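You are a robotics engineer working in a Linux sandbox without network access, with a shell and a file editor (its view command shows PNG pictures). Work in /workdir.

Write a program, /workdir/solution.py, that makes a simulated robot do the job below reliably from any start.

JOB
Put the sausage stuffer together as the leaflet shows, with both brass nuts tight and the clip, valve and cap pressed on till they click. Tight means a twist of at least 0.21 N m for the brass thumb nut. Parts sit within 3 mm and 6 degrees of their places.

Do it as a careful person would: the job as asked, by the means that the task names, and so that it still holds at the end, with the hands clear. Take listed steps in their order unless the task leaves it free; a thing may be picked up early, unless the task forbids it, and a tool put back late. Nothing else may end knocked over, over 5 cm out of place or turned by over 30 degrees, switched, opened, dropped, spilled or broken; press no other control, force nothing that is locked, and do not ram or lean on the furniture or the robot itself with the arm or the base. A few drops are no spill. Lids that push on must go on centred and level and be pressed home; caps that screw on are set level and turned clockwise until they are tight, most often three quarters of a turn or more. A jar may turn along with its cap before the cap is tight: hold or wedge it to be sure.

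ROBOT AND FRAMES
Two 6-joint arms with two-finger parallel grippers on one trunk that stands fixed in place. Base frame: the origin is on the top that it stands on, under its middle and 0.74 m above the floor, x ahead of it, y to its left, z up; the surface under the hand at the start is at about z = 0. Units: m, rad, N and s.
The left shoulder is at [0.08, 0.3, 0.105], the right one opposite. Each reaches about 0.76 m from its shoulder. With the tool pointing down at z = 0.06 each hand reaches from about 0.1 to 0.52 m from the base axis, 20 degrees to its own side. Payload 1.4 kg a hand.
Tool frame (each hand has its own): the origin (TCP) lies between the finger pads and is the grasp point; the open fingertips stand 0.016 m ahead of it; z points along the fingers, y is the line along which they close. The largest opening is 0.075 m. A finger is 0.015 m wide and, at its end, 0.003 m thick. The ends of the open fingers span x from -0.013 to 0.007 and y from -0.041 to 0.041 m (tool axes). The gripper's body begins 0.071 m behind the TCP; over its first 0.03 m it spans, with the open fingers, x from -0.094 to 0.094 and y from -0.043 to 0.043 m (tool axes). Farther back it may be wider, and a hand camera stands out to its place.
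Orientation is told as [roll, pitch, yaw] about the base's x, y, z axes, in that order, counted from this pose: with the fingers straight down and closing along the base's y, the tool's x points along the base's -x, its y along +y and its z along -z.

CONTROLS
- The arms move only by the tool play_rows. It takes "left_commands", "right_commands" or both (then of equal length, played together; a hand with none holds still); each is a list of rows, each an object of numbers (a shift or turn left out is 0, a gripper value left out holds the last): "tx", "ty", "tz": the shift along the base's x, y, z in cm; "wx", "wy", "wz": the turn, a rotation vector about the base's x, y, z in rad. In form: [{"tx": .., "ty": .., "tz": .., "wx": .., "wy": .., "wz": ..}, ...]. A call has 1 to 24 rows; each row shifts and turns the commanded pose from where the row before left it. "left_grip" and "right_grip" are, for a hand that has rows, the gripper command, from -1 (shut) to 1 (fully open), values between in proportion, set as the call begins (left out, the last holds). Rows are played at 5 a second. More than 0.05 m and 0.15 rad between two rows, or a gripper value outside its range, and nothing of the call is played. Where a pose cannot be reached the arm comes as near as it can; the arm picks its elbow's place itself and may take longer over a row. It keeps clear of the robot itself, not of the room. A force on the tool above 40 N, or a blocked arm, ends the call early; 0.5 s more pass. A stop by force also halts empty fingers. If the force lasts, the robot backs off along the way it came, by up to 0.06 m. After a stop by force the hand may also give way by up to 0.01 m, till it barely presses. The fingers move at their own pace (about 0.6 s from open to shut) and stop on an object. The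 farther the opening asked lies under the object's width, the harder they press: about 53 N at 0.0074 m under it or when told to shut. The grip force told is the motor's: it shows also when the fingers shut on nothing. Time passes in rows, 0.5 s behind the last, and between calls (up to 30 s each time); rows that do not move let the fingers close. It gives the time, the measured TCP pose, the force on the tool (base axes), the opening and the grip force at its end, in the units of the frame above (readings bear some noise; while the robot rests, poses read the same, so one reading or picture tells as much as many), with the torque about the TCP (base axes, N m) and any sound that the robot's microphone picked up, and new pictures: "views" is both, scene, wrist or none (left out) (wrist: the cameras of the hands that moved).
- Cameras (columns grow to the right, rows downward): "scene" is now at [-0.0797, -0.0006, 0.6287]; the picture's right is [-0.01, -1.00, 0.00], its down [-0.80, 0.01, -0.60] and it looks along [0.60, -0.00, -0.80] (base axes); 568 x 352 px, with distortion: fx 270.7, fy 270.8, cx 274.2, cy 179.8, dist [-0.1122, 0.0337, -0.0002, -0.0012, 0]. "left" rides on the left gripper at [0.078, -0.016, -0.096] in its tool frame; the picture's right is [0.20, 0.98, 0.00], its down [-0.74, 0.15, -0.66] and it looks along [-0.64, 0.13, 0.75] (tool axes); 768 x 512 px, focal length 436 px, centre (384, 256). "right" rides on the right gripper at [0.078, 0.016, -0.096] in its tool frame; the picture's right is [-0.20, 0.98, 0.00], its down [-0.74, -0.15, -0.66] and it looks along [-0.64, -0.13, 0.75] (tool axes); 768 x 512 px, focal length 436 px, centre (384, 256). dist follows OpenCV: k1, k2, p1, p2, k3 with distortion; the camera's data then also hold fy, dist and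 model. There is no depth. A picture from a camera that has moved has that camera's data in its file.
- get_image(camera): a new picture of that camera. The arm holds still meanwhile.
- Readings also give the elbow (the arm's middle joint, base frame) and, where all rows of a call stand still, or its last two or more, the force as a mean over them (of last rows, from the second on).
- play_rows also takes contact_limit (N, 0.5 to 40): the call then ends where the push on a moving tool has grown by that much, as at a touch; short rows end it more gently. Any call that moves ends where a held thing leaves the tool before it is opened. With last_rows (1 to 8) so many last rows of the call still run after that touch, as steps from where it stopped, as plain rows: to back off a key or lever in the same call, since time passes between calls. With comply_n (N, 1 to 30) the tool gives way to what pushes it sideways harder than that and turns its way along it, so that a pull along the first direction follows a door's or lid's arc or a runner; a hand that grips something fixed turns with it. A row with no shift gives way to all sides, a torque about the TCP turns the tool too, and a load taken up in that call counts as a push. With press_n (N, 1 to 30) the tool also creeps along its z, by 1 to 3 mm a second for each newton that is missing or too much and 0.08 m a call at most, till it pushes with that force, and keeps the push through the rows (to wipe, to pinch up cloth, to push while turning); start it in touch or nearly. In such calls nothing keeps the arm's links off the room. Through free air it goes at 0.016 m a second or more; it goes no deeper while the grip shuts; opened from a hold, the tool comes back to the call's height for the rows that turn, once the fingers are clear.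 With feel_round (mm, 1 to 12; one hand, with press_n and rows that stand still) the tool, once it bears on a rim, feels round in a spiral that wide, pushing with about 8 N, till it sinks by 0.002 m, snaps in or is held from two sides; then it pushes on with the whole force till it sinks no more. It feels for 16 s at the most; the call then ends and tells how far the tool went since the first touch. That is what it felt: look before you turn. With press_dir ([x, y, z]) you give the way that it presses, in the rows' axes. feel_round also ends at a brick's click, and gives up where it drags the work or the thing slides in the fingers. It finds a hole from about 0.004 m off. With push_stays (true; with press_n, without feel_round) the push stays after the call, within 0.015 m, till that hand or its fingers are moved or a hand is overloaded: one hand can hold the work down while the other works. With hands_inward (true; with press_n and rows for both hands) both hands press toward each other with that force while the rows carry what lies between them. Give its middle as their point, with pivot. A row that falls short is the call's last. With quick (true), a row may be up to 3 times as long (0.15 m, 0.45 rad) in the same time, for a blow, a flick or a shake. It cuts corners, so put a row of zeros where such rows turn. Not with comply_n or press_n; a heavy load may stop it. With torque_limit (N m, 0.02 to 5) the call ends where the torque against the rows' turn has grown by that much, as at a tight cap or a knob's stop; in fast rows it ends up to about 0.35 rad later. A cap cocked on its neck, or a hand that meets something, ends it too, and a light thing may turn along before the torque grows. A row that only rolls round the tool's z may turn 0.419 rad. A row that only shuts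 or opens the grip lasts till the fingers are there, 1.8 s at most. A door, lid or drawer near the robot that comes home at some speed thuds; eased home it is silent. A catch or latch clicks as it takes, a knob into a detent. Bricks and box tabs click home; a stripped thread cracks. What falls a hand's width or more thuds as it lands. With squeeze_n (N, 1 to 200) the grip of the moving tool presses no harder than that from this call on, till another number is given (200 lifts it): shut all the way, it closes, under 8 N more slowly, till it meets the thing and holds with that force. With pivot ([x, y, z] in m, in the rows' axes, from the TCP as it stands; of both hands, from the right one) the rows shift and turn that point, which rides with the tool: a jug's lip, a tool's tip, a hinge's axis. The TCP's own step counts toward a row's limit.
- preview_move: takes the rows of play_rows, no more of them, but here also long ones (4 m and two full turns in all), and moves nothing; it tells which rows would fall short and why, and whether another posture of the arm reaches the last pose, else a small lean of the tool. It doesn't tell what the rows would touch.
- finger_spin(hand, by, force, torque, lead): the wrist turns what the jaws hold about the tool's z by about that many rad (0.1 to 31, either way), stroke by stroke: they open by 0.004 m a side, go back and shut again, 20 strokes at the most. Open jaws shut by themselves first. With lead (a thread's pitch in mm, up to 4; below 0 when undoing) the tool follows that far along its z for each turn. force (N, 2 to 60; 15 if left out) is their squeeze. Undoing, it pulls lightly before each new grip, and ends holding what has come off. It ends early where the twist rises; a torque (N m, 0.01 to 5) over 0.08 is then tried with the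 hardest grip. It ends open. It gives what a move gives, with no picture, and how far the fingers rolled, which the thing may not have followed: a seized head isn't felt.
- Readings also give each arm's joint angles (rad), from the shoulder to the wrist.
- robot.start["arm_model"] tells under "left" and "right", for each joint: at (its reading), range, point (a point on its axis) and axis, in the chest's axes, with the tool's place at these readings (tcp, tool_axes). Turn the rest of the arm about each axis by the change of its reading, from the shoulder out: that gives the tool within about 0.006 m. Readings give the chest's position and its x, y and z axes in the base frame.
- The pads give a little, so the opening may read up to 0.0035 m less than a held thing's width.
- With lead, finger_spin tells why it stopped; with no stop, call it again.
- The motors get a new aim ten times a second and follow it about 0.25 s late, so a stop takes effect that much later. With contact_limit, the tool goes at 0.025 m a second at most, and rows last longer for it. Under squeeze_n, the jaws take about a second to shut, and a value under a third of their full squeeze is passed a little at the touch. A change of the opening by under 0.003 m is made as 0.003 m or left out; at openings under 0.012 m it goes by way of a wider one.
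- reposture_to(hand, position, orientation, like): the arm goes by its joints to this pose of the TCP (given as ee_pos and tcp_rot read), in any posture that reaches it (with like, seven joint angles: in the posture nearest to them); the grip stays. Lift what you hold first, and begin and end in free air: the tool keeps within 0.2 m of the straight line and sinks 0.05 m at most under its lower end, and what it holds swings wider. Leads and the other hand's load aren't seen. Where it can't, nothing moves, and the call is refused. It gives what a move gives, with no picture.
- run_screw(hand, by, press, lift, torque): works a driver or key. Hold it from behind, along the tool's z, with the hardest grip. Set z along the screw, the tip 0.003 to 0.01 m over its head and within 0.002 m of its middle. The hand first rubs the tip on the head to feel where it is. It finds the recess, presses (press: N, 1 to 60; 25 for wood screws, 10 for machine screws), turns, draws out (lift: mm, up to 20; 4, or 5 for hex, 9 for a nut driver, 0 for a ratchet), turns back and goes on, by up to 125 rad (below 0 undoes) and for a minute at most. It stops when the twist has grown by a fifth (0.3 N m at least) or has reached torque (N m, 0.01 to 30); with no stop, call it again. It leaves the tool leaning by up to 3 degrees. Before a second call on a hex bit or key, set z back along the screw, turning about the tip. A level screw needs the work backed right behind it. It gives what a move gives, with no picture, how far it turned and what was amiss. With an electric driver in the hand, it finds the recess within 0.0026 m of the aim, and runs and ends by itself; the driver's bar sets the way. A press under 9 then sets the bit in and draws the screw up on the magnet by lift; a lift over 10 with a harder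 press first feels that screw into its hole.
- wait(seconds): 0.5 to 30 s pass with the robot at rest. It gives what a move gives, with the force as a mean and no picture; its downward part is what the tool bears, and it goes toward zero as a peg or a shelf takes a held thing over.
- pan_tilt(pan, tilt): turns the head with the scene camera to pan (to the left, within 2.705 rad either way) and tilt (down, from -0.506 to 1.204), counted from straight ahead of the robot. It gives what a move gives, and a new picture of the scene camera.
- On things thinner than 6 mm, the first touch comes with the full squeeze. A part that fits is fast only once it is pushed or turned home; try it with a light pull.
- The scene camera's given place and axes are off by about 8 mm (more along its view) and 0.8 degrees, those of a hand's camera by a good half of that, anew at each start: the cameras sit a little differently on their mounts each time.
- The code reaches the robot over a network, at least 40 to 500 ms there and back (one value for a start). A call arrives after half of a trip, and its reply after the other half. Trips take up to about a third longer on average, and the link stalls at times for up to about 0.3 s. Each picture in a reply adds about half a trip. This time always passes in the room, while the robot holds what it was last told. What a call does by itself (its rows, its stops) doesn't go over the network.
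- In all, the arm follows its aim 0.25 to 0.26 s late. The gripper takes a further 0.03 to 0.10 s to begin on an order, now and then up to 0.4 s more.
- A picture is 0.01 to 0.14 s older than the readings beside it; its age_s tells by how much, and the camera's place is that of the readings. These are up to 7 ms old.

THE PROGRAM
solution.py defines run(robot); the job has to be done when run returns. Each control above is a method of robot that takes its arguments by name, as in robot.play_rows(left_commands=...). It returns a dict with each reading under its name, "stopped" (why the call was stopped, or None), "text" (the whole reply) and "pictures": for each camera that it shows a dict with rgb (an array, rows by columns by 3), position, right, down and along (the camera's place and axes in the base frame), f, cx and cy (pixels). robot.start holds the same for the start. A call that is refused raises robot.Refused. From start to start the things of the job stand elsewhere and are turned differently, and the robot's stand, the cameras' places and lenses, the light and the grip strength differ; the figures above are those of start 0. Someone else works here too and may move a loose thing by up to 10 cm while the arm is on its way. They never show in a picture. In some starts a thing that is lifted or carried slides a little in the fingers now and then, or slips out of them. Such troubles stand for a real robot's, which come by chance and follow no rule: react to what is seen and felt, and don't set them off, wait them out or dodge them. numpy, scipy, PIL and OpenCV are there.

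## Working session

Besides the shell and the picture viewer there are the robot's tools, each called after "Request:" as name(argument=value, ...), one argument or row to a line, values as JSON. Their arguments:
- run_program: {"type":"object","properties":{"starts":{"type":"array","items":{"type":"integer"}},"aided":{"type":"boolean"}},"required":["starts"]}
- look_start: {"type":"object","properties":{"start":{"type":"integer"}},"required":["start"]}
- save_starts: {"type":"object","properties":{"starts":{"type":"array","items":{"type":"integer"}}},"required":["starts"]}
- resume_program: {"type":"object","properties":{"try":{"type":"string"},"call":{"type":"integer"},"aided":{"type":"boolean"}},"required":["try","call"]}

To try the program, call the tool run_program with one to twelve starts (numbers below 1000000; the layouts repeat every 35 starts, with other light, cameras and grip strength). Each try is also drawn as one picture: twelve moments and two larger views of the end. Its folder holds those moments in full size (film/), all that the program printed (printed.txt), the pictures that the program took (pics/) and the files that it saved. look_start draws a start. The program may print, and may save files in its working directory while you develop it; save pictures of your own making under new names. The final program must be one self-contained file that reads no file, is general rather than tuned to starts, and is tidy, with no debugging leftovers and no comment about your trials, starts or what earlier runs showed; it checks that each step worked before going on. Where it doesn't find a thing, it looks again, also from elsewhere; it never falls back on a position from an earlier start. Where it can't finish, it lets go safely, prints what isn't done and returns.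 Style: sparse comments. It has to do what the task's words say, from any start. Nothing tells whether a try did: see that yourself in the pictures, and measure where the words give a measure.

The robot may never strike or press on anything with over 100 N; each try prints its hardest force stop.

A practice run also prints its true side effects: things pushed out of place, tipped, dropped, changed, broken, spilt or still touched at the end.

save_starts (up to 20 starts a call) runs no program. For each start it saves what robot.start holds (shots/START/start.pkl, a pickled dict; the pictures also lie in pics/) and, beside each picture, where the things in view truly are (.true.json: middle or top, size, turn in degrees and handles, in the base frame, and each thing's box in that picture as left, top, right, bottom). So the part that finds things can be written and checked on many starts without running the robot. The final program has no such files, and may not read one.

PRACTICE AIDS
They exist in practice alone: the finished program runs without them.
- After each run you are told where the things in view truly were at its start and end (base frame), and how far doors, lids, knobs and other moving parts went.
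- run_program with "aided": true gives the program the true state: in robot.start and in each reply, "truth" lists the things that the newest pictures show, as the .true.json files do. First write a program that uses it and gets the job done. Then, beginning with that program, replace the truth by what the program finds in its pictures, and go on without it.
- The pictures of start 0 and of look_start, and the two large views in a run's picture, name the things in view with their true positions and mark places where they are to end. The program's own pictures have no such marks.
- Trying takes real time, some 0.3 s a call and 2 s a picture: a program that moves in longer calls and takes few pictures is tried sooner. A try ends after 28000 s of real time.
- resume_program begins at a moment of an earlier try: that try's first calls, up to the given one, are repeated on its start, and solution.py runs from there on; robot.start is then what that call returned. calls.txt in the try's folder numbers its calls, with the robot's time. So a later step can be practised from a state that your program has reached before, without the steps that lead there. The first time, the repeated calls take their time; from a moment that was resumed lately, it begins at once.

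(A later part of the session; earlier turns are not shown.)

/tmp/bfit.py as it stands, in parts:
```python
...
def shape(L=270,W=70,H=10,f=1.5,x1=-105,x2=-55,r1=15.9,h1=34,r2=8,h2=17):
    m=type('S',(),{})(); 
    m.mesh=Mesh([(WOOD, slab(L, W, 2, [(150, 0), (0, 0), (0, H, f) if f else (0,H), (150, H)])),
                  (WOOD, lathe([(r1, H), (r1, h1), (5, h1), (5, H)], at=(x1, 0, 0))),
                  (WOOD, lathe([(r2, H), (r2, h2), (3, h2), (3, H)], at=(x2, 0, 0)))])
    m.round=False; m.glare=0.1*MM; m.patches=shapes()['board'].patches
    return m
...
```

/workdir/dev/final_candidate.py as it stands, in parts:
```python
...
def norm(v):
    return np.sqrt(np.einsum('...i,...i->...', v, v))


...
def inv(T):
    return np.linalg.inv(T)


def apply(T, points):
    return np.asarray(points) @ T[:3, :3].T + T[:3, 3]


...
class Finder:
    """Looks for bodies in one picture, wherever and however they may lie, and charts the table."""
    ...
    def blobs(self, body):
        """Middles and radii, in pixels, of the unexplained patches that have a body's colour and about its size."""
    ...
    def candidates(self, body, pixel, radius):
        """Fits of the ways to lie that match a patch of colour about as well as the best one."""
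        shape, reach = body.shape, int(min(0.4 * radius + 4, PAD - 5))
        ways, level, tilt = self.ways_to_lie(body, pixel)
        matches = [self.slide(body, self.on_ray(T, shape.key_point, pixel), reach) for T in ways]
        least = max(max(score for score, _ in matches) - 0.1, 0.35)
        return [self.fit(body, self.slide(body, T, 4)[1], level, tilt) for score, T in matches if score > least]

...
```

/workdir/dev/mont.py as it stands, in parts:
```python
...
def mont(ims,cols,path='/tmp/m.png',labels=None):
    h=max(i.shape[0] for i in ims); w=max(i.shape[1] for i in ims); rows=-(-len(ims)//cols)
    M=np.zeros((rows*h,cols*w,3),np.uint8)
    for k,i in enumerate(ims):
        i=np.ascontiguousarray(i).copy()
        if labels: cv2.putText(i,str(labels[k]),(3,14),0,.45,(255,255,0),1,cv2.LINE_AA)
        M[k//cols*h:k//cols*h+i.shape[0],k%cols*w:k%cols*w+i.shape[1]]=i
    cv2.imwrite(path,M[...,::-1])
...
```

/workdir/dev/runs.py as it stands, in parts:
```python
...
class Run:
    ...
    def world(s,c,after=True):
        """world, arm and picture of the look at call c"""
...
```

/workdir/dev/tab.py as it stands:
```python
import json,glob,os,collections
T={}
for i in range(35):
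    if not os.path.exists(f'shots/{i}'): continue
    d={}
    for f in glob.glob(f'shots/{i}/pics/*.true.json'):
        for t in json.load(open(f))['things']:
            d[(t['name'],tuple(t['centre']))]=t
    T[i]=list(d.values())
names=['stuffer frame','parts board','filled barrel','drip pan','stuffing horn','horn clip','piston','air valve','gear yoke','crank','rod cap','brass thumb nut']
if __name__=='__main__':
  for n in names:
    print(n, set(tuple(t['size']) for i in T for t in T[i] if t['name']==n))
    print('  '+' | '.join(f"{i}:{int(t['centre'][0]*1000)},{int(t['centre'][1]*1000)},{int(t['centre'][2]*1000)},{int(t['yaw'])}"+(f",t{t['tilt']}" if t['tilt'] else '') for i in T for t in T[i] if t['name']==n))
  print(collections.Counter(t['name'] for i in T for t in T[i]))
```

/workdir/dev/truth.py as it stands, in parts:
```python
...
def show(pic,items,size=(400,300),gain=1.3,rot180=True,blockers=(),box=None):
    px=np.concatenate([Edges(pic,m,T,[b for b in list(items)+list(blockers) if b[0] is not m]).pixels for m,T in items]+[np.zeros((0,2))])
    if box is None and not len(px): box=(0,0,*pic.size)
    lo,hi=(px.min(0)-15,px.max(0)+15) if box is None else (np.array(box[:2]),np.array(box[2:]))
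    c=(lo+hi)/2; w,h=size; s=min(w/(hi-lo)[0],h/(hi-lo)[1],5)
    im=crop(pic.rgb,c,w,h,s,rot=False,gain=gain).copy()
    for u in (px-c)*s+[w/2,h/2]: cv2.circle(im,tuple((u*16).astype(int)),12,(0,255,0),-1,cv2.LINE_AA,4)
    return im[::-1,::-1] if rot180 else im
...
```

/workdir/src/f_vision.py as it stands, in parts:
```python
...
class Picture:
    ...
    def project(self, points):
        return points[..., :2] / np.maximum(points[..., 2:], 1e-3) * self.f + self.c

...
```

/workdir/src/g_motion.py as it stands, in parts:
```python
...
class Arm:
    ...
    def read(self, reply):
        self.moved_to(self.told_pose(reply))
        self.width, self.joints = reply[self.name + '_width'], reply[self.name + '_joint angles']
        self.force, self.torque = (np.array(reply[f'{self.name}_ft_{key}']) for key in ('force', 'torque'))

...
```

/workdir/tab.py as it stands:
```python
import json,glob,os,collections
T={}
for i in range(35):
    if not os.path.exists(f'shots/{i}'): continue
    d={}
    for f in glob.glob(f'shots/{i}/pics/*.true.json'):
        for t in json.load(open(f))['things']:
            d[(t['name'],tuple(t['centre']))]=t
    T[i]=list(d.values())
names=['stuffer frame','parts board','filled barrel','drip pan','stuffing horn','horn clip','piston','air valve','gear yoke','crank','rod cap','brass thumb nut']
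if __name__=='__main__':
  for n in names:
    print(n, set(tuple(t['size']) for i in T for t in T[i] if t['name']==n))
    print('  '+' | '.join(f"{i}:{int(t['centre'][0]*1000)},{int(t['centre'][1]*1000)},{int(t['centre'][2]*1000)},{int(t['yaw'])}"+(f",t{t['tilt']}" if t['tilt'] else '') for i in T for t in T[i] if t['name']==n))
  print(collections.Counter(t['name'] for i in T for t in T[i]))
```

```bash
cd /workdir && cat src/i_find.py; grep -i "valve" runs/045_start388/log.txt | head -30 | cut -c1-170; python3 -c "
import tab
for t in tab.T[3]: print(t['name'],t['centre'],t.get('tilt'),t['size'] if 'size' in t else '')"
```

```text
# ---------------------------------------------------------------- finding things

HOLDERS = dict(rod=(-0.105, 0, 0.0105), valve=(-0.0525, 0, 0.017))
MISTAKABLE = {RED: (RED, MEAT), MEAT: (RED, MEAT, STEEL), WHITE: (WHITE, STEEL), STEEL: (WHITE, STEEL, MEAT),
              WOOD: (WOOD, BRASS), BRASS: (BRASS,), BLUE: (BLUE,), BLACK: (BLACK, HOLE)}
# The least edge support, colour match and clear surroundings on which a body counts as found
CREDIBLE = dict(frame=(0.52, 0.5, 0.5), leaflet=(0.56, 0.5, 0), board=(0.53, 0.45, 0.7), barrel=(0.5, 0.2, 0.7),
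                yoke=(0.68, 0.2, 0.7), piston=(0.62, 0.5, 0.65), crank=(0.55, 0.3, 0.65), pan=(0.54, 0.45, 0.7),
                horn=(0.62, 0.45, 0.7), clip=(0.63, 0.25, 0.8), rod=(0.54, 0.2, 0.85), cap=(0.7, 0.35, 0.75),
                nut=(0.52, 0.5, 0.7), valve=(0.55, 0.5, 0.7))
CLOSE, EDGE = 0.42, 0.72
Candidate = collections.namedtuple('Candidate', 'T shift turn seen')


def grown(mask, steps):
    return ndimage.distance_transform_edt(~mask) <= steps if mask.any() else mask


class Finder:
    """Looks for bodies in one picture, wherever and however they may lie, and charts the table."""

    def __init__(self, world, picture, camera):
        self.world, self.picture, self.camera, self.outlines = world, picture, camera, {}
        self.view, self.eye = inv(camera.T), camera.T[:3, 3]
        self.robot = picture.valid[::2, ::2] == 0
        for arm in world.arms:
            balls = [link_balls(arm.side, arm.angles), [(*(shoulder(arm.side) - z * EZ), 0.055) for z in (0, 0.06)]]
            if camera is not arm.camera:
                balls.append(placed_balls(arm.T, hand_balls(arm.gap_mm)[-6:]))
            balls = np.concatenate(balls)
            self.robot |= picture.discs(apply(self.view, balls[:, :3]), balls[:, 3])
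            self.robot |= grown(picture.silhouette(hand_mesh(arm.gap_mm), self.view @ arm.T), 2)
        self.innocent = np.maximum(picture.materials[TABLE], self.explained())

    def outline(self, body, colours=None):
        if (body, colours) not in self.outlines:
            self.outlines[body, colours] = self.picture.silhouette(body.shape.mesh, self.view @ body.T, colours)
        return self.outlines[body, colours]

    def explained(self, but=()):
        return np.any([self.robot] + [self.outline(body) for body in self.world.known if body.kind not in but], 0)

    def on_plane(self, pixel, height):
        ray = self.picture.rays(pixel) @ self.view[:3, :3]
        return self.eye + ray * (height - self.eye[2]) / min(ray[2], -0.05)

    def shelf(self, body, pixel):
        """The height of the assembly behind a pixel, if a small part that shows there would lie on it; else 0."""
        ray, fitted = self.picture.rays(pixel), [other for other in self.world.known if other.fitted]
        depth = min([np.inf] + [other.shape.mesh.first_hit(self.view @ other.T, ray[None])[0] for other in fitted])
        height = self.eye[2] + min(depth, 2) * (ray @ self.view[:3, 2])
        return height if height > 0.035 and body.shape.mesh.radius < 0.035 else 0

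    def on_ray(self, T, point, pixel):
        """A pose moved over the table until one of its points shows at a pixel."""
        return shifted(T, self.on_plane(pixel, apply(T, point)[2]) - apply(T, point))

    def blobs(self, body):
        """Middles and radii, in pixels, of the unexplained patches that have a body's colour and about its size."""
        picture, mesh, key = self.picture, body.shape.mesh, body.shape.key
        if body.kind == 'leaflet':
            spots = self.world['frame'].middle * EY + [(0.6, y, mesh.centre[2]) for y in (-0.12, 0.12)]
            return [(pixel, 130) for pixel in picture.project(apply(self.view, spots)) if picture.contains(pixel)]
        mask = (picture.materials[key] > 0.4) & ~self.robot
        for other in self.world.known:
            earlier = KINDS.index(other.kind) <= KINDS.index(body.kind)
            beneath = (body.kind, other.kind, other.fitted) in (('barrel', 'leaflet', False), ('horn', 'pan', True))
            if (other.fitted or earlier) and not beneath:
                mask &= ~grown(self.outline(other, (PAPER, *MISTAKABLE[key])), 1.5)
        mask = cv2.morphologyEx(mask.astype(np.uint8), cv2.MORPH_CLOSE, np.ones((3, 3)))
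        _, _, stats, middles = cv2.connectedComponentsWithStats(mask)
        found, level = [], apply(body.shape.rests[0], body.shape.key_point)[2]
        for pixels, middle in zip(4 * stats[1:, cv2.CC_STAT_AREA], 2 * middles[1:] + 0.5):
            spot = self.on_plane(middle, level + self.shelf(body, middle))
            distance = norm(spot - self.eye)
            misfit = abs(np.log(pixels * (distance / picture.f) ** 2 / (mesh.area[mesh.colours == key].sum() / 4)))
            if misfit > 2 or not 0.04 < spot[0] < 0.8 or abs(spot[1]) > 0.75:
                continue
            ring = apply(self.view, spot + (mesh.radius + 0.012) * ALL_ROUND[:, 0])
            apart = self.innocent[picture.half_size_index(ring)].mean()
            if apart > 0.6 and misfit < 1.2:
                body.glimpses.append((spot * (1, 1, 0), apart ** 2 * np.exp(-misfit ** 2)))
            if apart > 0.4 and distance < CLOSE + 1.5 * mesh.radius + (self.camera is self.world.head):
                found.append((misfit - 2 * apart, middle, np.sqrt(pixels / np.pi)))
        return [blob[1:] for blob in sorted(found, key=lambda blob: blob[0])[:4]]

    def ways_to_lie(self, body, pixel):
        """A body's possible poses at a pixel, and how sure their level (mm) and their tilt (degrees) are."""
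        flat = resting_poses(body.shape, np.zeros((1, 3)), body.shape.rests, 360 if body.kind == 'piston' else 15)
        spot, shelf = self.on_plane(pixel, 0.015), self.shelf(body, pixel)
        if body.kind == 'leaflet':
            return flat[flat[:, 0, 1] > 0.85], 4, 2
        if shelf:
            return shifted(flat, shelf * EZ), 5, 8
        for base, levels in ((self.world['board'], (0, 0.011)), (self.world['frame'], (0, 0.012, 0.024))):
            if base.known and body.shape.mesh.radius < 0.06:
                if base.shape.distance(apply(inv(base.T), [(*spot[:2], 0.01)]))[0] < body.shape.mesh.radius + 0.006:
                    leaning = [pose(0.004 * EZ, rot(25 * DEG * R[0])) @ flat[0] for R in ALL_ROUND[::3]]
                    ways = [shifted(flat, level * EZ) for level in levels]
                    if body.kind == 'horn':
                        ways += [ways[-1][:24] @ pose(R=ry(roll * DEG) @ rx(-5 * DEG)) for roll in (-30, 30)]
                    return np.concatenate([leaning, *ways]), 3.5, 8
        return flat, 0.4, 0.4

    def riders(self, body, T):
        return [(other.shape.mesh, self.view @ T @ inv(body.T) @ other.T) for other in self.world.riders(body)]

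    def blockers(self, body, T):
        return self.world.blockers(self.camera.T, body, *self.world.riders(body)) + self.riders(body, T)

    def slide(self, body, T, reach):
        """The best match of a pose that is moved over the table by some pixels and turned a little, and that pose."""
        template = Template(self.picture, body.shape, self.view @ T, self.blockers(body, T))
        if not template.usable:
            return 0, T
        middle = template.points.mean(0)
        poses = [turned(T, angle * DEG * EZ, apply(T, middle)) for angle in (0, -5, 5)]
        scores = np.array([template.scores(self.picture, self.view @ P, reach) for P in poses])
        k, y, x = np.unravel_index(scores.argmax(), scores.shape)
        pixel = self.picture.project(apply(self.view @ T, middle)) + 2 * np.array([x - reach, y - reach])
        return scores.max(), self.on_ray(poses[k], middle, pixel)

    def fit(self, body, T, level, tilt):
        shift, turn = (6, 6, level), (tilt, tilt, 8)
        guess = self.camera.guess().inverse() @ Guess(T)
        covariance = self.world.belief.covariance(guess) + upright_spread(T, body.shape, shift, turn)
        seen = Sighting(self.picture, body.shape, guess.T, covariance, self.blockers(body, T), guess.T, 10)
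        return Candidate(T, shift, turn, seen)

    def candidates(self, body, pixel, radius):
        """Fits of the ways to lie that match a patch of colour about as well as the best one."""
        shape, reach = body.shape, int(min(0.4 * radius + 4, PAD - 5))
        ways, level, tilt = self.ways_to_lie(body, pixel)
        matches = [self.slide(body, self.on_ray(T, shape.key_point, pixel), reach) for T in ways]
        least = max(max(score for score, _ in matches) - 0.1, 0.35)
        return [self.fit(body, self.slide(body, T, 4)[1], level, tilt) for score, T in matches if score > least]

    def rib_runs(self):
        """The best run of ribs in each level direction and upright: its share of ribs and the rod's poses there."""
        def marks_at(points):
            points = apply(self.view, points)
            return rib_marks(self.picture, points) * (norm(points) < CLOSE + 0.06)

        middle, across = self.on_plane(self.picture.c * (1, 0.7), 0.011), np.arange(-0.25, 0.25, 0.003)
        grid = np.stack(np.meshgrid(np.arange(-0.25, 0.25, RIB_STEP), across, 0), -1)[:, :, 0]
        ways = pose(R=ry(np.array([90, -90]) * DEG)) @ pose(-RIBS_MIDDLE * EZ)
        for T in pose(middle, rz(np.arange(30) * 6 * DEG)):
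            shares = cv2.blur(marks_at(apply(T, grid)), (round(RIBS_LENGTH / RIB_STEP), 3),
                              borderType=cv2.BORDER_CONSTANT)
            yield shares.max(), T @ pose(grid.reshape(-1, 3)[shares.argmax()] - 0.005 * EZ) @ ways
        feet = middle * (1, 1, 0) + np.array(list(itertools.product(across, across, [0])))
        heights = RIBS_MIDDLE + np.arange(-RIBS_LENGTH / 2, RIBS_LENGTH / 2, RIB_STEP)
        shares = marks_at(feet[:, None] + heights[:, None] * EZ).mean(1)
        shares = cv2.blur(shares.reshape(len(across), -1), (3, 3))
        yield shares.max(), pose(feet[[shares.argmax()]])

    def ribbed(self, rod):
        """Fits of the rod where a run of its ribs shows on the table, best first."""
        runs = list(self.rib_runs())
        runs = [max(runs[:-1], key=lambda run: run[0]), runs[-1]]
        note('ribbed', *[x for share, ways in runs for x in (share, ways[0, :3, 3] / MM)])
        fits = []
        for T in (self.slide(rod, T, 4)[1] for share, ways in runs for T in ways if share > 0.15):
            gaps = [other.shape.distance(apply(inv(other.T) @ T, rod.shape.cloud)).min() for other in self.world.known]
            fits.append(self.fit(rod, T, *((4, 6) if min(gaps) < 3 * MM else (0.4, 0.4))))
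        note('fits', *[str(fit.seen) + ' ev %.0f' % fit.seen.evidence for fit in fits])
        return sorted((fit for fit in fits if fit.seen.support > 0.3), key=lambda fit: -fit.seen.evidence)

    def credible(self, body, seen, leniency):
        """Whether a fit is good, mostly in view, and surrounded by bare table or by what is known."""
        picture, T = self.picture, self.camera.T @ seen.T
        inside = np.any([picture.silhouette(*item) for item in [(body.shape.mesh, seen.T), *self.riders(body, T)]], 0)
        band = grown(inside, 2 + 3 * picture.coarseness) & ~grown(inside, 1)
        apart = self.innocent[band].mean()
        shown = seen.length / Edges(picture, body.shape.mesh, seen.T, self.riders(body, T), True).length.sum()
        note('candidate', body, seen, shown, apart, self)
        least = np.r_[CREDIBLE[body.kind], 0.65 if body.shape.sites else 0.5] * (1 - 0.25 * leniency)
        least[0] += (0.05 * sum(norm(apply(T, body.shape.mesh.centre) - ghost) < 0.02 for ghost in body.ghosts)
                     - 0.1 * (self.camera is self.world.head))
        return (np.array([seen.support, seen.colour, apart, shown]) > least).all() and seen.surprise < 20

    def identify(self, body, leniency):
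        blobs = [] if body.kind == 'rod' else self.blobs(body)
        if self.camera is self.world.head and KINDS.index(body.kind) >= KINDS.index('piston'):
            return
        groups = [self.candidates(body, *blob) for blob in blobs]
        if body.kind in HOLDERS and self.world['board'].known:
            groups.append([self.fit(body, self.world['board'].T @ pose(HOLDERS[body.kind]), 0.5, 2)])
        if body.step and body.step.tried and body.step.parent.known:
            groups.append([self.fit(body, shifted(body.step.seat, t * body.step.entry * body.step.out), 4, 3)
                           for t in (0, 0.5, 1)])
        groups = [sorted((c for c in group if c.seen.length), key=lambda c: -c.seen.evidence) for group in groups]
        groups = [group for group in groups if group and self.credible(body, group[0].seen, leniency)]
        if body.kind == 'rod' and self.world['board'].known and not groups:
            groups = [group for group in [self.ribbed(body)] if group]
        if groups:
            self.adopt(body, *max(groups, key=lambda group: group[0].seen.merit))

    def adopt(self, body, best, *others):
        world = self.world
        body.set_down(best.T, np.multiply(best.shift, (3, 3, 1)), best.turn)
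        world.belief.absorb(self.camera.guess().inverse() @ body.guess(), best.seen.information, best.seen.pull)
        self.view, self.eye, self.outlines = inv(self.camera.T), self.camera.T[:3, 3], {}
        self.innocent = np.maximum(self.innocent, self.outline(body))
        pixel = self.picture.project(apply(self.view @ body.T, body.shape.key_point))
        body.rivals = [(0, inv(body.T) @ self.on_ray(other.T, body.shape.key_point, pixel)) for other in others]
        body.sights = [] if self.camera is world.head else [unit(body.middle - self.eye)]
        world.reconsider(self.picture, self.camera, body)
        if body.kind == 'piston':
            body.loosen(spread(0, (0, 0, 100)))
            world.find_vent(self.picture, self.camera, body)
        note('FOUND', body.kind, body.middle / MM, best.seen, len(body.rivals))
        for other in world.known:
            if KINDS.index(other.kind) > KINDS.index(body.kind) and not other.fitted and body.shape.sites:
                if body.shape.distance(apply(inv(body.T) @ other.T, other.shape.cloud)).mean() < 4 * MM:
                    other.lose()
        near = norm(GROUND - body.middle * (1, 1, 0)) - body.shape.mesh.radius
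        world.clutter[near < 0.03] = np.minimum(world.clutter[near < 0.03], 1)

    def review(self, body):
        """Tries all ways to lie once more against a body that is well in view."""
        picture, mesh, T = self.picture, body.shape.mesh, self.view @ body.T
        shown, whole = Edges(picture, mesh, T, self.blockers(body, body.T)), Edges(picture, mesh, T, [], True)
        if shown.length.sum() < 0.55 * whole.length.sum() or norm(body.middle - self.eye) > CLOSE + mesh.radius:
            return
        body.sights.append(unit(body.middle - self.eye))
        if body.kind != 'rod' and body.middle[2] < body.shape.mesh.radius + 0.02:
            others = self.candidates(body, picture.project(apply(T, body.shape.key_point)), 0)
            body.rivals += [(-1.2 * RIVAL_MARGIN, inv(body.T) @ other.T) for other in others]
            if self.world.reconsider(picture, self.camera, body):
                self.world.measure(picture, self.camera, body, True)

    def chart(self):
        """Notes which parts of the table have been seen, and which of them bear something unknown."""
        world, picture = self.world, self.picture
        cells = picture.half_size_index(apply(self.view, GROUND))
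        plain = (picture.materials[TABLE] > 0.3) & (picture.cues[:BINS, PAD:-PAD, PAD:-PAD].max(0) < EDGE)
        free, bare = ~grown(self.explained(), 4)[cells], ndimage.uniform_filter(plain * 1.0, 5)[cells] > 0.7
        close = (norm(GROUND - self.eye) < CLOSE) & ~grown(self.explained(but=('board', 'frame'))[cells], 2)
        world.clutter[free] = np.where(bare, 0, world.clutter + 1)[free]
        world.unseen[~grown(~(free & bare), 2)] *= 0.1
        if self.camera is world.head:
            world.paper[free] = picture.materials[PAPER][cells][free] > 0.4
        else:
            world.unseen[close] *= 0.35
        tall = (ndimage.uniform_filter(world.paper * 1.0, (15, 7)) > 0.6) & (GROUND[..., 0] > 0.53)
        dense = ndimage.binary_opening(ndimage.uniform_filter((world.clutter > 1) * 1.0, 5) > 0.4, np.ones((3, 3)))
        cluttered = grown(dense, 1)
        for body in world.known:
            if body.shape.mesh.radius < 0.05:
                cluttered &= norm(GROUND - body.middle * (1, 1, 0)) > body.shape.mesh.radius + 0.012
        outskirts = (GROUND[..., 0] > 0.5) & (abs(GROUND[..., 1] - world.midline) > 0.62)
        world.relief = np.maximum((grown(tall, 4) | outskirts) * TALL_HEIGHT, cluttered * CLUTTER_HEIGHT)


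def scan(world, picture, camera, leniency=0, found=()):
    finder = Finder(world, picture, camera)
    for body in world.bodies:
        if not body.known:
            finder.identify(body, leniency)
        elif body in found and (body.doubtful or body.kind == 'board' and not world['rod'].known):
            finder.review(body)
    finder.chart()
#15 44s       cand valve sup 0.44 col 0.00 len 63 sur 0.0 shown 0.95 apart 0.99 [ 437.11 -172.18   22.39]
#41 111s       cand valve sup 0.37 col 0.00 len 118 sur 0.0 shown 1.00 apart 1.00 [ 437.47 -171.48   22.24]
#50 136s       cand valve sup 0.55 col 0.00 len 37 sur 0.2 shown 0.80 apart 1.00 [ 438.4  -170.35   21.84]
#59 157s       cand valve sup 0.43 col 0.00 len 74 sur 0.0 shown 0.99 apart 0.99 [ 436.82 -172.96   21.87]
#88 226s       cand valve sup 0.50 col 0.83 len 151 sur 0.2 shown 1.00 apart 0.99 [ 426.93 -377.91    6.61]
#108 272s       cand valve sup 0.35 col 0.00 len 61 sur 0.0 shown 0.92 apart 0.96 [ 436.06 -171.96   21.96]
#125 319s       cand valve sup 0.60 col 0.00 len 71 sur 0.1 shown 0.87 apart 0.88 [ 436.22 -170.6    21.93]
#135 337s       cand valve sup 0.49 col 0.86 len 129 sur 0.1 shown 1.00 apart 0.90 [ 426.59 -380.67    6.75]
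#141 353s       cand valve sup 0.36 col 0.00 len 100 sur 0.1 shown 0.87 apart 1.00 [ 437.76 -173.06   21.94]
#159 388s       cand valve sup 0.92 col 0.97 len 27 sur 0.0 shown 0.26 apart 0.99 [ 422.98 -380.2     7.02]
#168 406s       cand valve sup 0.31 col 0.92 len 125 sur 0.9 shown 0.76 apart 0.12 [357.75 485.03   7.  ]
#182 429s       cand valve sup 0.33 col 0.00 len 92 sur 0.1 shown 0.99 apart 1.00 [ 436.2  -171.73   22.01]
#191 445s       cand valve sup 0.47 col 0.22 len 150 sur 1.0 shown 0.79 apart 0.30 [396.46 511.71   6.62]
#206 473s       cand valve sup 0.46 col 0.00 len 31 sur 0.1 shown 0.57 apart 1.00 [ 436.24 -170.15   21.88]
#221 507s       cand valve sup 0.52 col 0.05 len 89 sur 0.1 shown 0.84 apart 0.15 [52.43  4.29  7.02]
#248 570s       cand valve sup 0.34 col 0.00 len 89 sur 0.1 shown 1.00 apart 1.00 [ 437.14 -169.61   21.84]
#264 608s       cand valve sup 0.36 col 0.00 len 76 sur 0.1 shown 1.00 apart 1.00 [ 436.49 -170.14   21.84]
#269 618s       cand valve sup 0.34 col 0.00 len 103 sur 0.2 shown 0.84 apart 1.00 [ 438.07 -173.49   22.03]
#295 673s       cand valve sup 0.39 col 0.00 len 61 sur 0.1 shown 0.87 apart 1.00 [ 435.57 -171.26   21.99]
#341 770s       cand valve sup 0.37 col 0.00 len 70 sur 0.2 shown 0.86 apart 1.00 [ 435.1  -171.09   21.91]
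#367 823s       cand valve sup 0.44 col 0.00 len 61 sur 0.3 shown 0.73 apart 1.00 [ 440.83 -170.78   22.13]
#391 876s       cand valve sup 0.82 col 0.76 len 120 sur 0.7 shown 1.00 apart 0.98 [ 431.58 -382.79    4.8 ]
#391 876s       cand valve sup 0.30 col 0.00 len 122 sur 0.1 shown 0.79 apart 1.00 [ 436.69 -172.25   21.95]
#391 876s FOUND valve [ 430.43 -382.01    5.5 ] sup 0.82 col 0.76 len 120 sur 0.7 0
#395 885s inspect valve right
#396 885s       saw valve sup 0.60 col 0.93 len 145 sur 3.0 LOOSE [0.6 0.2 -4.8 | 1.0 0.3 0.0]
stuffer frame [0.411, 0.058, 0.086] 0 [0.18, 0.21, 0.171]
drip pan [0.311, 0.224, 0.007] 0 [0.072, 0.05, 0.014]
filled barrel [0.43, 0.242, 0.048] 0 [0.079, 0.092, 0.095]
stuffing horn [0.27, 0.318, 0.012] 7 [0.034, 0.086, 0.034]
piston [0.29, 0.42, 0.018] 0 [0.072, 0.072, 0.036]
gear yoke [0.147, 0.025, 0.023] 0 [0.172, 0.09, 0.045]
toothed rod [0.432, -0.118, 0.075] 0 [0.012, 0.012, 0.129]
crank [0.323, -0.106, 0.01] 0 [0.091, 0.065, 0.021]
horn clip [0.131, 0.183, 0.009] 0 [0.052, 0.015, 0.018]
air valve [0.419, -0.38, 0.007] 90 [0.014, 0.014, 0.02]
brass thumb nut [0.231, -0.152, 0.009] 0 [0.028, 0.028, 0.018]
brass thumb nut [0.433, -0.227, 0.019] 0 [0.028, 0.028, 0.018]
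rod cap [0.503, -0.238, 0.011] 0 [0.022, 0.022, 0.021]
parts board [0.428, -0.223, 0.017] 0 [0.27, 0.07, 0.034]
drying arm [0.398, -0.497, 0.019] 0 [0.15, 0.01, 0.01]
drying arm [0.438, -0.497, 0.019] 0 [0.15, 0.01, 0.01]
```

```bash
cd /workdir && grep -i "valve" runs/045_start388/log.txt | sed -n 24,40p | cut -c1-170; cat > /tmp/b.py <<'EOF'
exec(open('/workdir/dev/runs.py').read())
R=Run('45.388'); ims=[];lab=[]
for c in (88,135,159,391,396):
    w,arm,pic=R.world(c); V=inv(arm.camera.T)
    uv=pic.project(apply(V,np.array([.427,-.38,.007])))
    ims.append(show(pic,[],(360,360),1.3,False,[],(*(uv-45),*(uv+45)))); lab.append(str(c))
mont(ims,5,labels=lab)
EOF
python3 /tmp/b.py; sed -n 1,140p src/f_vision.py | grep -n "def \|class " 
```

```text
#391 876s FOUND valve [ 430.43 -382.01    5.5 ] sup 0.82 col 0.76 len 120 sur 0.7 0
#395 885s inspect valve right
#396 885s       saw valve sup 0.60 col 0.93 len 145 sur 3.0 LOOSE [0.6 0.2 -4.8 | 1.0 0.3 0.0]
16:def tint(tones):
21:class Picture:
22:    def __init__(self, data):
43:    def project(self, points):
46:    def rays(self, pixels):
50:    def at(self, image, pixels):
54:    def tone_at(self, points):
58:    def contains(self, pixels):
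61:    def pixel_motion(self, T, points):
68:    def discs(self, centres, radii):
75:    def silhouette(self, mesh, T, colours=None):
83:    def halved(self, image):
86:    def half_size_index(self, points):
90:    def material_at(self, material, points):
93:    def blank(self, mask):
98:    def materials(self):
111:    def cues(self):
124:class Camera(Node):
127:    def __init__(self, belief, T, covariance, parent=None):
131:    def balance(self, picture, covered=None):
```

View /tmp/m.png

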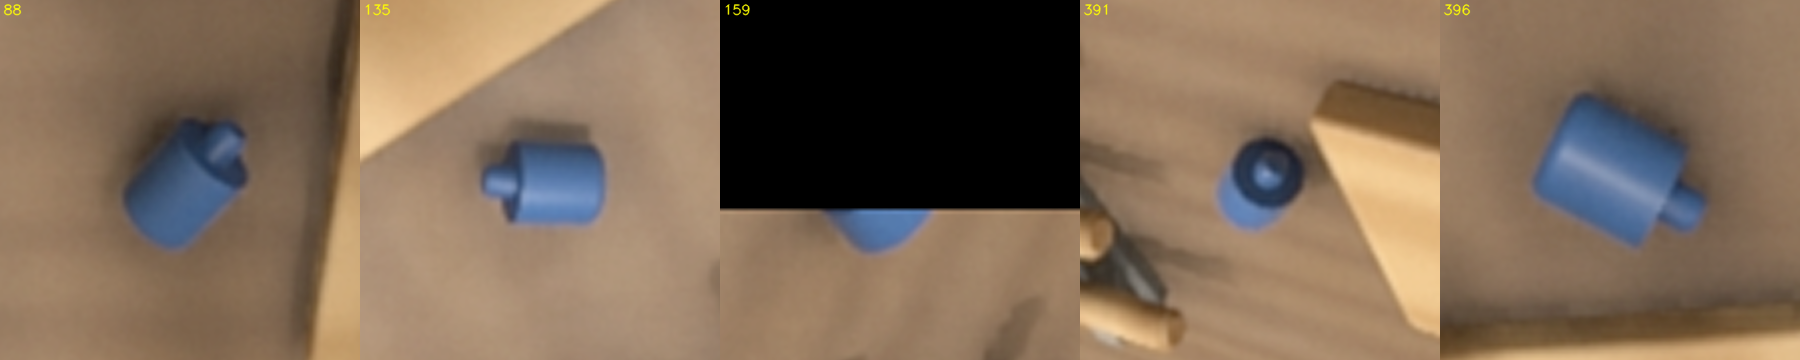

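```bash
cd /workdir && sed -n 96,333p src/f_vision.py; cat > /tmp/b.py <<'EOF'
exec(open('/workdir/dev/runs.py').read())
R=Run('45.388'); ims=[];lab=[]
for c in (88,135):
    w,arm,pic=R.world(c); V=inv(arm.camera.T); b=w['valve']
    f=Finder(w,pic,arm.camera)
    for blob in f.blobs(b)[:1]:
        cs=sorted(f.candidates(b,*blob),key=lambda c:-c.seen.evidence)
        for k in cs[:4]:
            s=k.seen; uv=blob[0]
            ims.append(show(pic,[(b.shape.mesh,s.T)],(360,360),1.3,False,[],(*(uv-35),*(uv+35)))); lab.append('%d sup %.2f ev %.0f'%(c,s.support,s.evidence))
        print(c,len(cs),norm(s.T[:3,3]))
mont(ims,4,labels=lab)
EOF
python3 /tmp/b.py
```

```text
    def materials(self):
        """For each material, how well each pixel's colour speaks for it; at half size."""
        colour = tint(self.halved(self.tones) - self.table_tone)
        odds = np.array([(1 + (((colour - mean) / width) ** 2).sum(-1) / 6) ** -4.5 / np.prod(width)
                         for mean, width in (PALETTE[k] for k in range(HOLE))], np.float32)
        odds[TABLE] *= 4
        pale = odds[[STEEL, WHITE, PAPER]].max(0)
        rivals = odds.sum(0) - odds[[STEEL, WHITE, PAPER]].sum(0) + pale + 1
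        odds[STEEL] = pale
        odds[[WHITE, PAPER]] *= 2
        return np.minimum(odds / rivals, 1)

    def cues(self):
        """Half-size, padded maps of steps in tone by their direction, then those of the materials."""
        gx, gy = (cv2.Sobel(self.tones, -1, *order) / 8 for order in ((1, 0), (0, 1)))
        xx, xy, yy = ((a * b).sum(2) for a, b in ((gx, gx), (gx, gy), (gy, gy)))
        maps = []
        for angle in np.arange(BINS) * 2 * np.pi / BINS:
            g = np.maximum(1.5 * ((xx - yy) * np.float32(np.cos(angle)) + 2 * xy * np.float32(np.sin(angle)))
                           - 0.5 * (xx + yy), 0)
            g = cv2.dilate(g / (g + 0.002), np.ones((3, 3)))
            maps.append(cv2.GaussianBlur(self.halved(g), (0, 0), 0.8))
        return np.pad(np.r_[maps, self.materials], ((0, 0), (PAD, PAD), (PAD, PAD)), constant_values=0.3)


class Camera(Node):
    """A camera's uncertain place, and the tone in which it shows the bare table."""

    def __init__(self, belief, T, covariance, parent=None):
        super().__init__(belief, T, covariance, parent)
        self.samples, self.table_tone = [], TABLE_TONE

    def balance(self, picture, covered=None):
        """Gives a picture the commonest tone that the ground, where not covered, has had in the first pictures."""
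        if len(self.samples) < 20:
            ground = np.stack(np.meshgrid(np.arange(0.05, 0.58, 0.008), np.arange(-0.5, 0.5, 0.008), 0), -1)
            points = apply(inv(picture.told), ground.reshape(-1, 3))
            points = points if covered is None else points[~covered[picture.half_size_index(points)]]
            pixels = picture.project(points)
            self.samples.append(picture.at(picture.tones, pixels[picture.contains(pixels)]))
            tones, self.table_tone = np.concatenate(self.samples), TABLE_TONE
            for width in (0.15, 0.1, 0.07, 0.05, 0.05, 0.05):
                weight = np.exp(-(norm(tint(tones - self.table_tone) / (1, 1, 6)) / width) ** 2 / 2)
                self.table_tone = (weight @ tones + 10 * TABLE_TONE) / (weight.sum() + 10)
        picture.table_tone = self.table_tone


def hidden(points, blockers, slack=1.5 * MM):
    """Which points in a camera's frame lie behind one of the (mesh, pose) blockers."""
    behind = np.zeros(len(points), bool)
    for mesh, T in blockers:
        behind |= mesh.first_hit(T, points / points[:, 2:]) < points[:, 2] - slack
    return behind


class Edges:
    """Sample points on the lines that one body shows in a picture."""

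    def __init__(self, picture, mesh, T, blockers, anywhere=False):
        spacing = np.clip(picture.f * mesh.radius / max(norm(apply(T, mesh.centre)), 0.05) / 20, 2, 7)
        index = mesh.outline(inv(T)[:3, 3])
        ends = apply(T, mesh.ends[index])
        length = np.minimum(norm(np.diff(picture.project(ends), axis=1)[:, 0]), 1200)
        count = np.where((ends[..., 2] > 0.02).all(1), np.maximum(np.round(length / spacing), 1), 0).astype(int)
        k = np.repeat(np.arange(len(index)), count)
        t = (np.arange(len(k)) - np.repeat(np.cumsum(count) - count, count) + 0.5) / count[k]
        p = ends[k, 0] + (ends[k, 1] - ends[k, 0]) * t[:, None]
        keep = picture.contains(picture.project(p)) | anywhere
        k, p = k[keep], p[keep]
        normal = unit(np.cross(ends[k, 0], ends[k, 1])[:, :2])
        aside = np.c_[normal, np.zeros(len(p))] * p[:, 2:] / picture.f
        behind_itself = hidden(np.r_[p + 0.4 * aside, p - 0.4 * aside], [(mesh, T)]).reshape(2, -1).all(0)
        keep = ~behind_itself & ~hidden(np.r_[p + 2.5 * aside, p - 2.5 * aside], blockers).reshape(2, -1).any(0)
        self.points, self.normal, self.pixels = apply(inv(T), p[keep]), normal[keep], picture.project(p[keep])
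        self.length = (length[k] / count[k])[keep]
        self.length /= self.crowding(spacing)

    def crowding(self, spacing):
        """How many lines run through each sample, so that coinciding ones count once."""
        i, j = cKDTree(self.pixels).query_pairs(2.5 * spacing, output_type='ndarray').T
        i, j = np.r_[i, j], np.r_[j, i]
        d = self.pixels[i] - self.pixels[j]
        nearness = np.exp(-((d / spacing) ** 2).sum(1) / 2 - ((d * self.normal[i]).sum(1) / 1.2) ** 2 / 2)
        total = self.length + np.bincount(i, nearness * self.length[j], len(self.length))
        return np.maximum(total / (2.5 * spacing), 1)

    def search(self, picture, reach):
        """Finds the strongest steps in tone along each sample's normal."""
        along = self.normal[:, ::-1] * [1, -1]
        s = np.arange(-reach - 1.5, reach + 1.6, 0.5)
        across = self.pixels[:, None] + s[:, None] * self.normal[:, None]
        tones = sum(cv2.remap(picture.smooth, (across + o * along[:, None]).astype(np.float32), None, cv2.INTER_LINEAR,
                              borderMode=cv2.BORDER_REPLICATE) for o in (-1.5, 0, 1.5)) / 3
        slope = tones[:, 2:] - tones[:, :-2]
        grey = slope.mean(2, keepdims=True)
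        g = np.sqrt(grey[..., 0] ** 2 + 2.0 * ((slope - grey) ** 2).sum(2))
        left, mid, right = g[:, :-2], g[:, 1:-1], g[:, 2:]
        peak = np.where((mid > left) & (mid >= right), mid, 0) / (tones[:, 2:-2].mean(2) + 25)
        best = np.argsort(-peak, 1)[:, :4]
        left, mid, right, self.strength = (np.take_along_axis(v, best, 1) for v in (left, mid, right, peak))
        offset = s[2:-2][best] + 0.25 * (left - right) / np.minimum(left - 2 * mid + right, -1e-9) * (self.strength > 0)
        self.found = offset + (self.pixels * self.normal).sum(1)[:, None]

    def residuals(self, picture, T, scale):
        """Distance of each sample to its likeliest step, and how far to trust it."""
        r = self.found - (picture.project(apply(T, self.points)) * self.normal).sum(1)[:, None]
        trust = self.strength ** 2 / (self.strength ** 2 + 0.03 ** 2) / (1 + (r / scale) ** 2) ** 2
        best = np.argmax(trust * np.sqrt(self.strength), 1)[:, None]
        return np.take_along_axis(r, best, 1)[:, 0], np.take_along_axis(trust, best, 1)[:, 0]


def showing_patches(picture, shape, T, blockers):
    """Surface points in view, with their material and the pixels that each covers."""
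    points, normals, colours = shape.patches
    p = apply(T, points)
    facing = -(normals @ T[:3, :3].T * unit(p)).sum(1)
    k = np.flatnonzero((facing > 0.15) & (colours != HOLE) & (p[:, 2] > 0.02) & picture.contains(picture.project(p)))
    k = k[~hidden(p[k], [(shape.mesh, T), *blockers])]
    return points[k], colours[k], facing[k] * (picture.f * shape.mesh.radius / 12 / p[k, 2]) ** 2


def even_draw(weights, count):
    return np.searchsorted(np.cumsum(weights), (np.arange(count) + 0.5) / count * weights.sum())


class Template:
    """A body's edges and colours as a list of lookups in a picture's cue maps."""

    def __init__(self, picture, shape, T, blockers, count=120):
        edges = Edges(picture, shape.mesh, T, blockers)
        patches, colours, areas = showing_patches(picture, shape, T, blockers)
        self.usable = edges.length.sum() > 25 and len(patches) > 3
        if self.usable:
            e, c = even_draw(edges.length, count), even_draw(areas * np.where(colours == STEEL, 0.3, 1), count // 2)
            bins = np.round(np.arctan2(edges.normal[e, 1], edges.normal[e, 0]) / np.pi * BINS).astype(int) % BINS
            self.points, self.maps = np.r_[edges.points[e], patches[c]], np.r_[bins, BINS + colours[c]]

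    def scores(self, picture, T, reach):
        """The match at each shift by two pixels, up to reach such steps either way."""
        spots = np.round(picture.project(apply(T, self.points)) / 2 - 0.25).astype(int) + PAD - reach
        spots = np.clip(spots, 0, picture.size // 2 + 2 * PAD - 2 * reach - 1)
        return sum(picture.cues[m, y:y + 2 * reach + 1, x:x + 2 * reach + 1]
                   for m, (x, y) in zip(self.maps, spots)) / len(spots)


class Sighting:
    """A body's pose in a camera's frame, fitted to its edges from a first guess and under a prior."""

    def __init__(self, picture, shape, prior, covariance, blockers, start, reach):
        self.T, self.merit = start, -1.0
        self.support = self.colour = self.length = self.surprise = self.latitude = 0.0
        firmness = inv(covariance + spread(0.02, 0.02))
        for reach in [r for r in (10, 6) if r <= reach] + [3.5, 2.5]:
            edges = Edges(picture, shape.mesh, self.T, blockers)
            if edges.length.sum() < 25:
                return
            edges.search(picture, reach)
            for _ in range(4):
                r, trust = edges.residuals(picture, self.T, 0.4 * reach)
                J = np.einsum('ni,nij->nj', edges.normal, picture.pixel_motion(self.T, edges.points))
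                J[:, 5] *= not shape.lathed
                weighted = J.T * trust * edges.length / 4
                information, pull = weighted @ J, weighted @ r
                error = twist_between(prior, self.T)
                self.T = self.T @ nudge(np.linalg.solve(information + firmness, pull - firmness @ error))
        self.edges, self.length = edges, edges.length.sum()
        self.support = trust @ edges.length / self.length
        self.surprise = error @ firmness @ error
        damping = inv(np.eye(6) + information @ self.model_error(picture, shape, edges))
        self.information, self.pull = damping @ information, damping @ (pull + information @ error)
        patches, colours, areas = showing_patches(picture, shape, self.T, blockers)
        if len(patches):
            areas = areas * np.where(colours == STEEL, 0.3, 1)
            self.colour = picture.material_at(colours, apply(self.T, patches)) @ areas / areas.sum()
        self.merit = self.support + 0.3 * self.colour - 0.004 * self.surprise

    @property
    def evidence(self):
        return self.length * (self.support + 0.2 * self.colour - 0.3) - 0.5 * self.surprise

    def model_error(self, picture, shape, edges):
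        """What no number of edge samples averages out; blur mostly falsifies the distance, most of all a rod's."""
        middle = edges.points.mean(0)
        sight = middle - inv(self.T)[:3, 3]
        pixel, size = norm(sight) / picture.f, max(norm(edges.points - middle).mean(), 3 * MM)
        bias = shape.glare + 0.2 * pixel
        error = np.diag(np.r_[[0.4 * shape.glare + 0.2 * pixel] * 3, [bias / size] * 3] ** 2)
        error[:3, :3] += np.outer(sight, sight) * (bias / size) ** 2
        girth = shape.corners[:, 0].max()
        if shape.mesh.radius > 5 * girth:
            for twist in (np.r_[sight, 0, 0, 0], np.r_[0, 0, 0, np.cross(sight, EZ)] / (2 * size)):
                error += np.outer(twist, twist) * (bias / girth) ** 2
        lever = adjoint(pose(middle))
        return lever @ error @ lever.T


def sight(picture, shape, prior, covariance, blockers):
    """Searches a picture for a body within the uncertainty of its pose; None if it is out of view."""
    template = Template(picture, shape, prior, blockers)
    if not template.usable:
        return None
    motion = picture.pixel_motion(prior, template.points)
    if shape.lathed:
        motion[..., 5] = 0

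    def blur(C):
        return np.sqrt(np.einsum('nij,jk,nik->n', motion, C, motion).mean())

    starts, width = [prior], blur(covariance)
    if width > 2.5:
        shift = motion.mean(0)
        shift_covariance = shift @ covariance @ shift.T + np.eye(2)
        gain = covariance @ shift.T @ inv(shift_covariance)
        rest = covariance - gain @ shift @ covariance
        reach = int(min(1.7 * np.sqrt(np.linalg.eigvalsh(shift_covariance)[1]) + 2, PAD - 5))
        shifts = 2.0 * np.stack(np.meshgrid(*[np.arange(-reach, reach + 1)] * 2), -1)
        penalty = 0.004 * np.einsum('yxi,ij,yxj->yx', shifts, inv(shift_covariance), shifts)
        rng, found, seeds, scale = np.random.default_rng(0), [], np.zeros((1, 6)), 1
        while not found or scale * blur(rest) > 1.5:
            draws = rng.multivariate_normal(np.zeros(6), rest, int(min(2 * blur(rest) ** 2 + 1, 80)), 'ignore')
            draws[0] = 0
            for draw in scale * draws + np.resize(seeds, draws.shape):
                draw[5] *= not shape.lathed
                scores = template.scores(picture, prior @ nudge(draw), reach) - penalty
                found.append((scores.max(), draw, gain @ shifts.reshape(-1, 2)[scores.argmax()]))
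            found.sort(key=lambda item: -item[0])
            seeds, scale = np.array([draw for _, draw, _ in found[:5]]), scale / 2
        starts = [prior @ nudge(draw + twist) for _, draw, twist in found[:3]]
    reach = 10 if width > 12 else 6 if width > 1.2 else 0
    best = max((Sighting(picture, shape, prior, covariance, blockers, start, reach) for start in starts),
               key=lambda seen: seen.merit)
    best.latitude = np.clip((width - 4) / 10, 0, 1)
    return best


88 6 0.28403195884566723
135 8 0.2997377616281753
```

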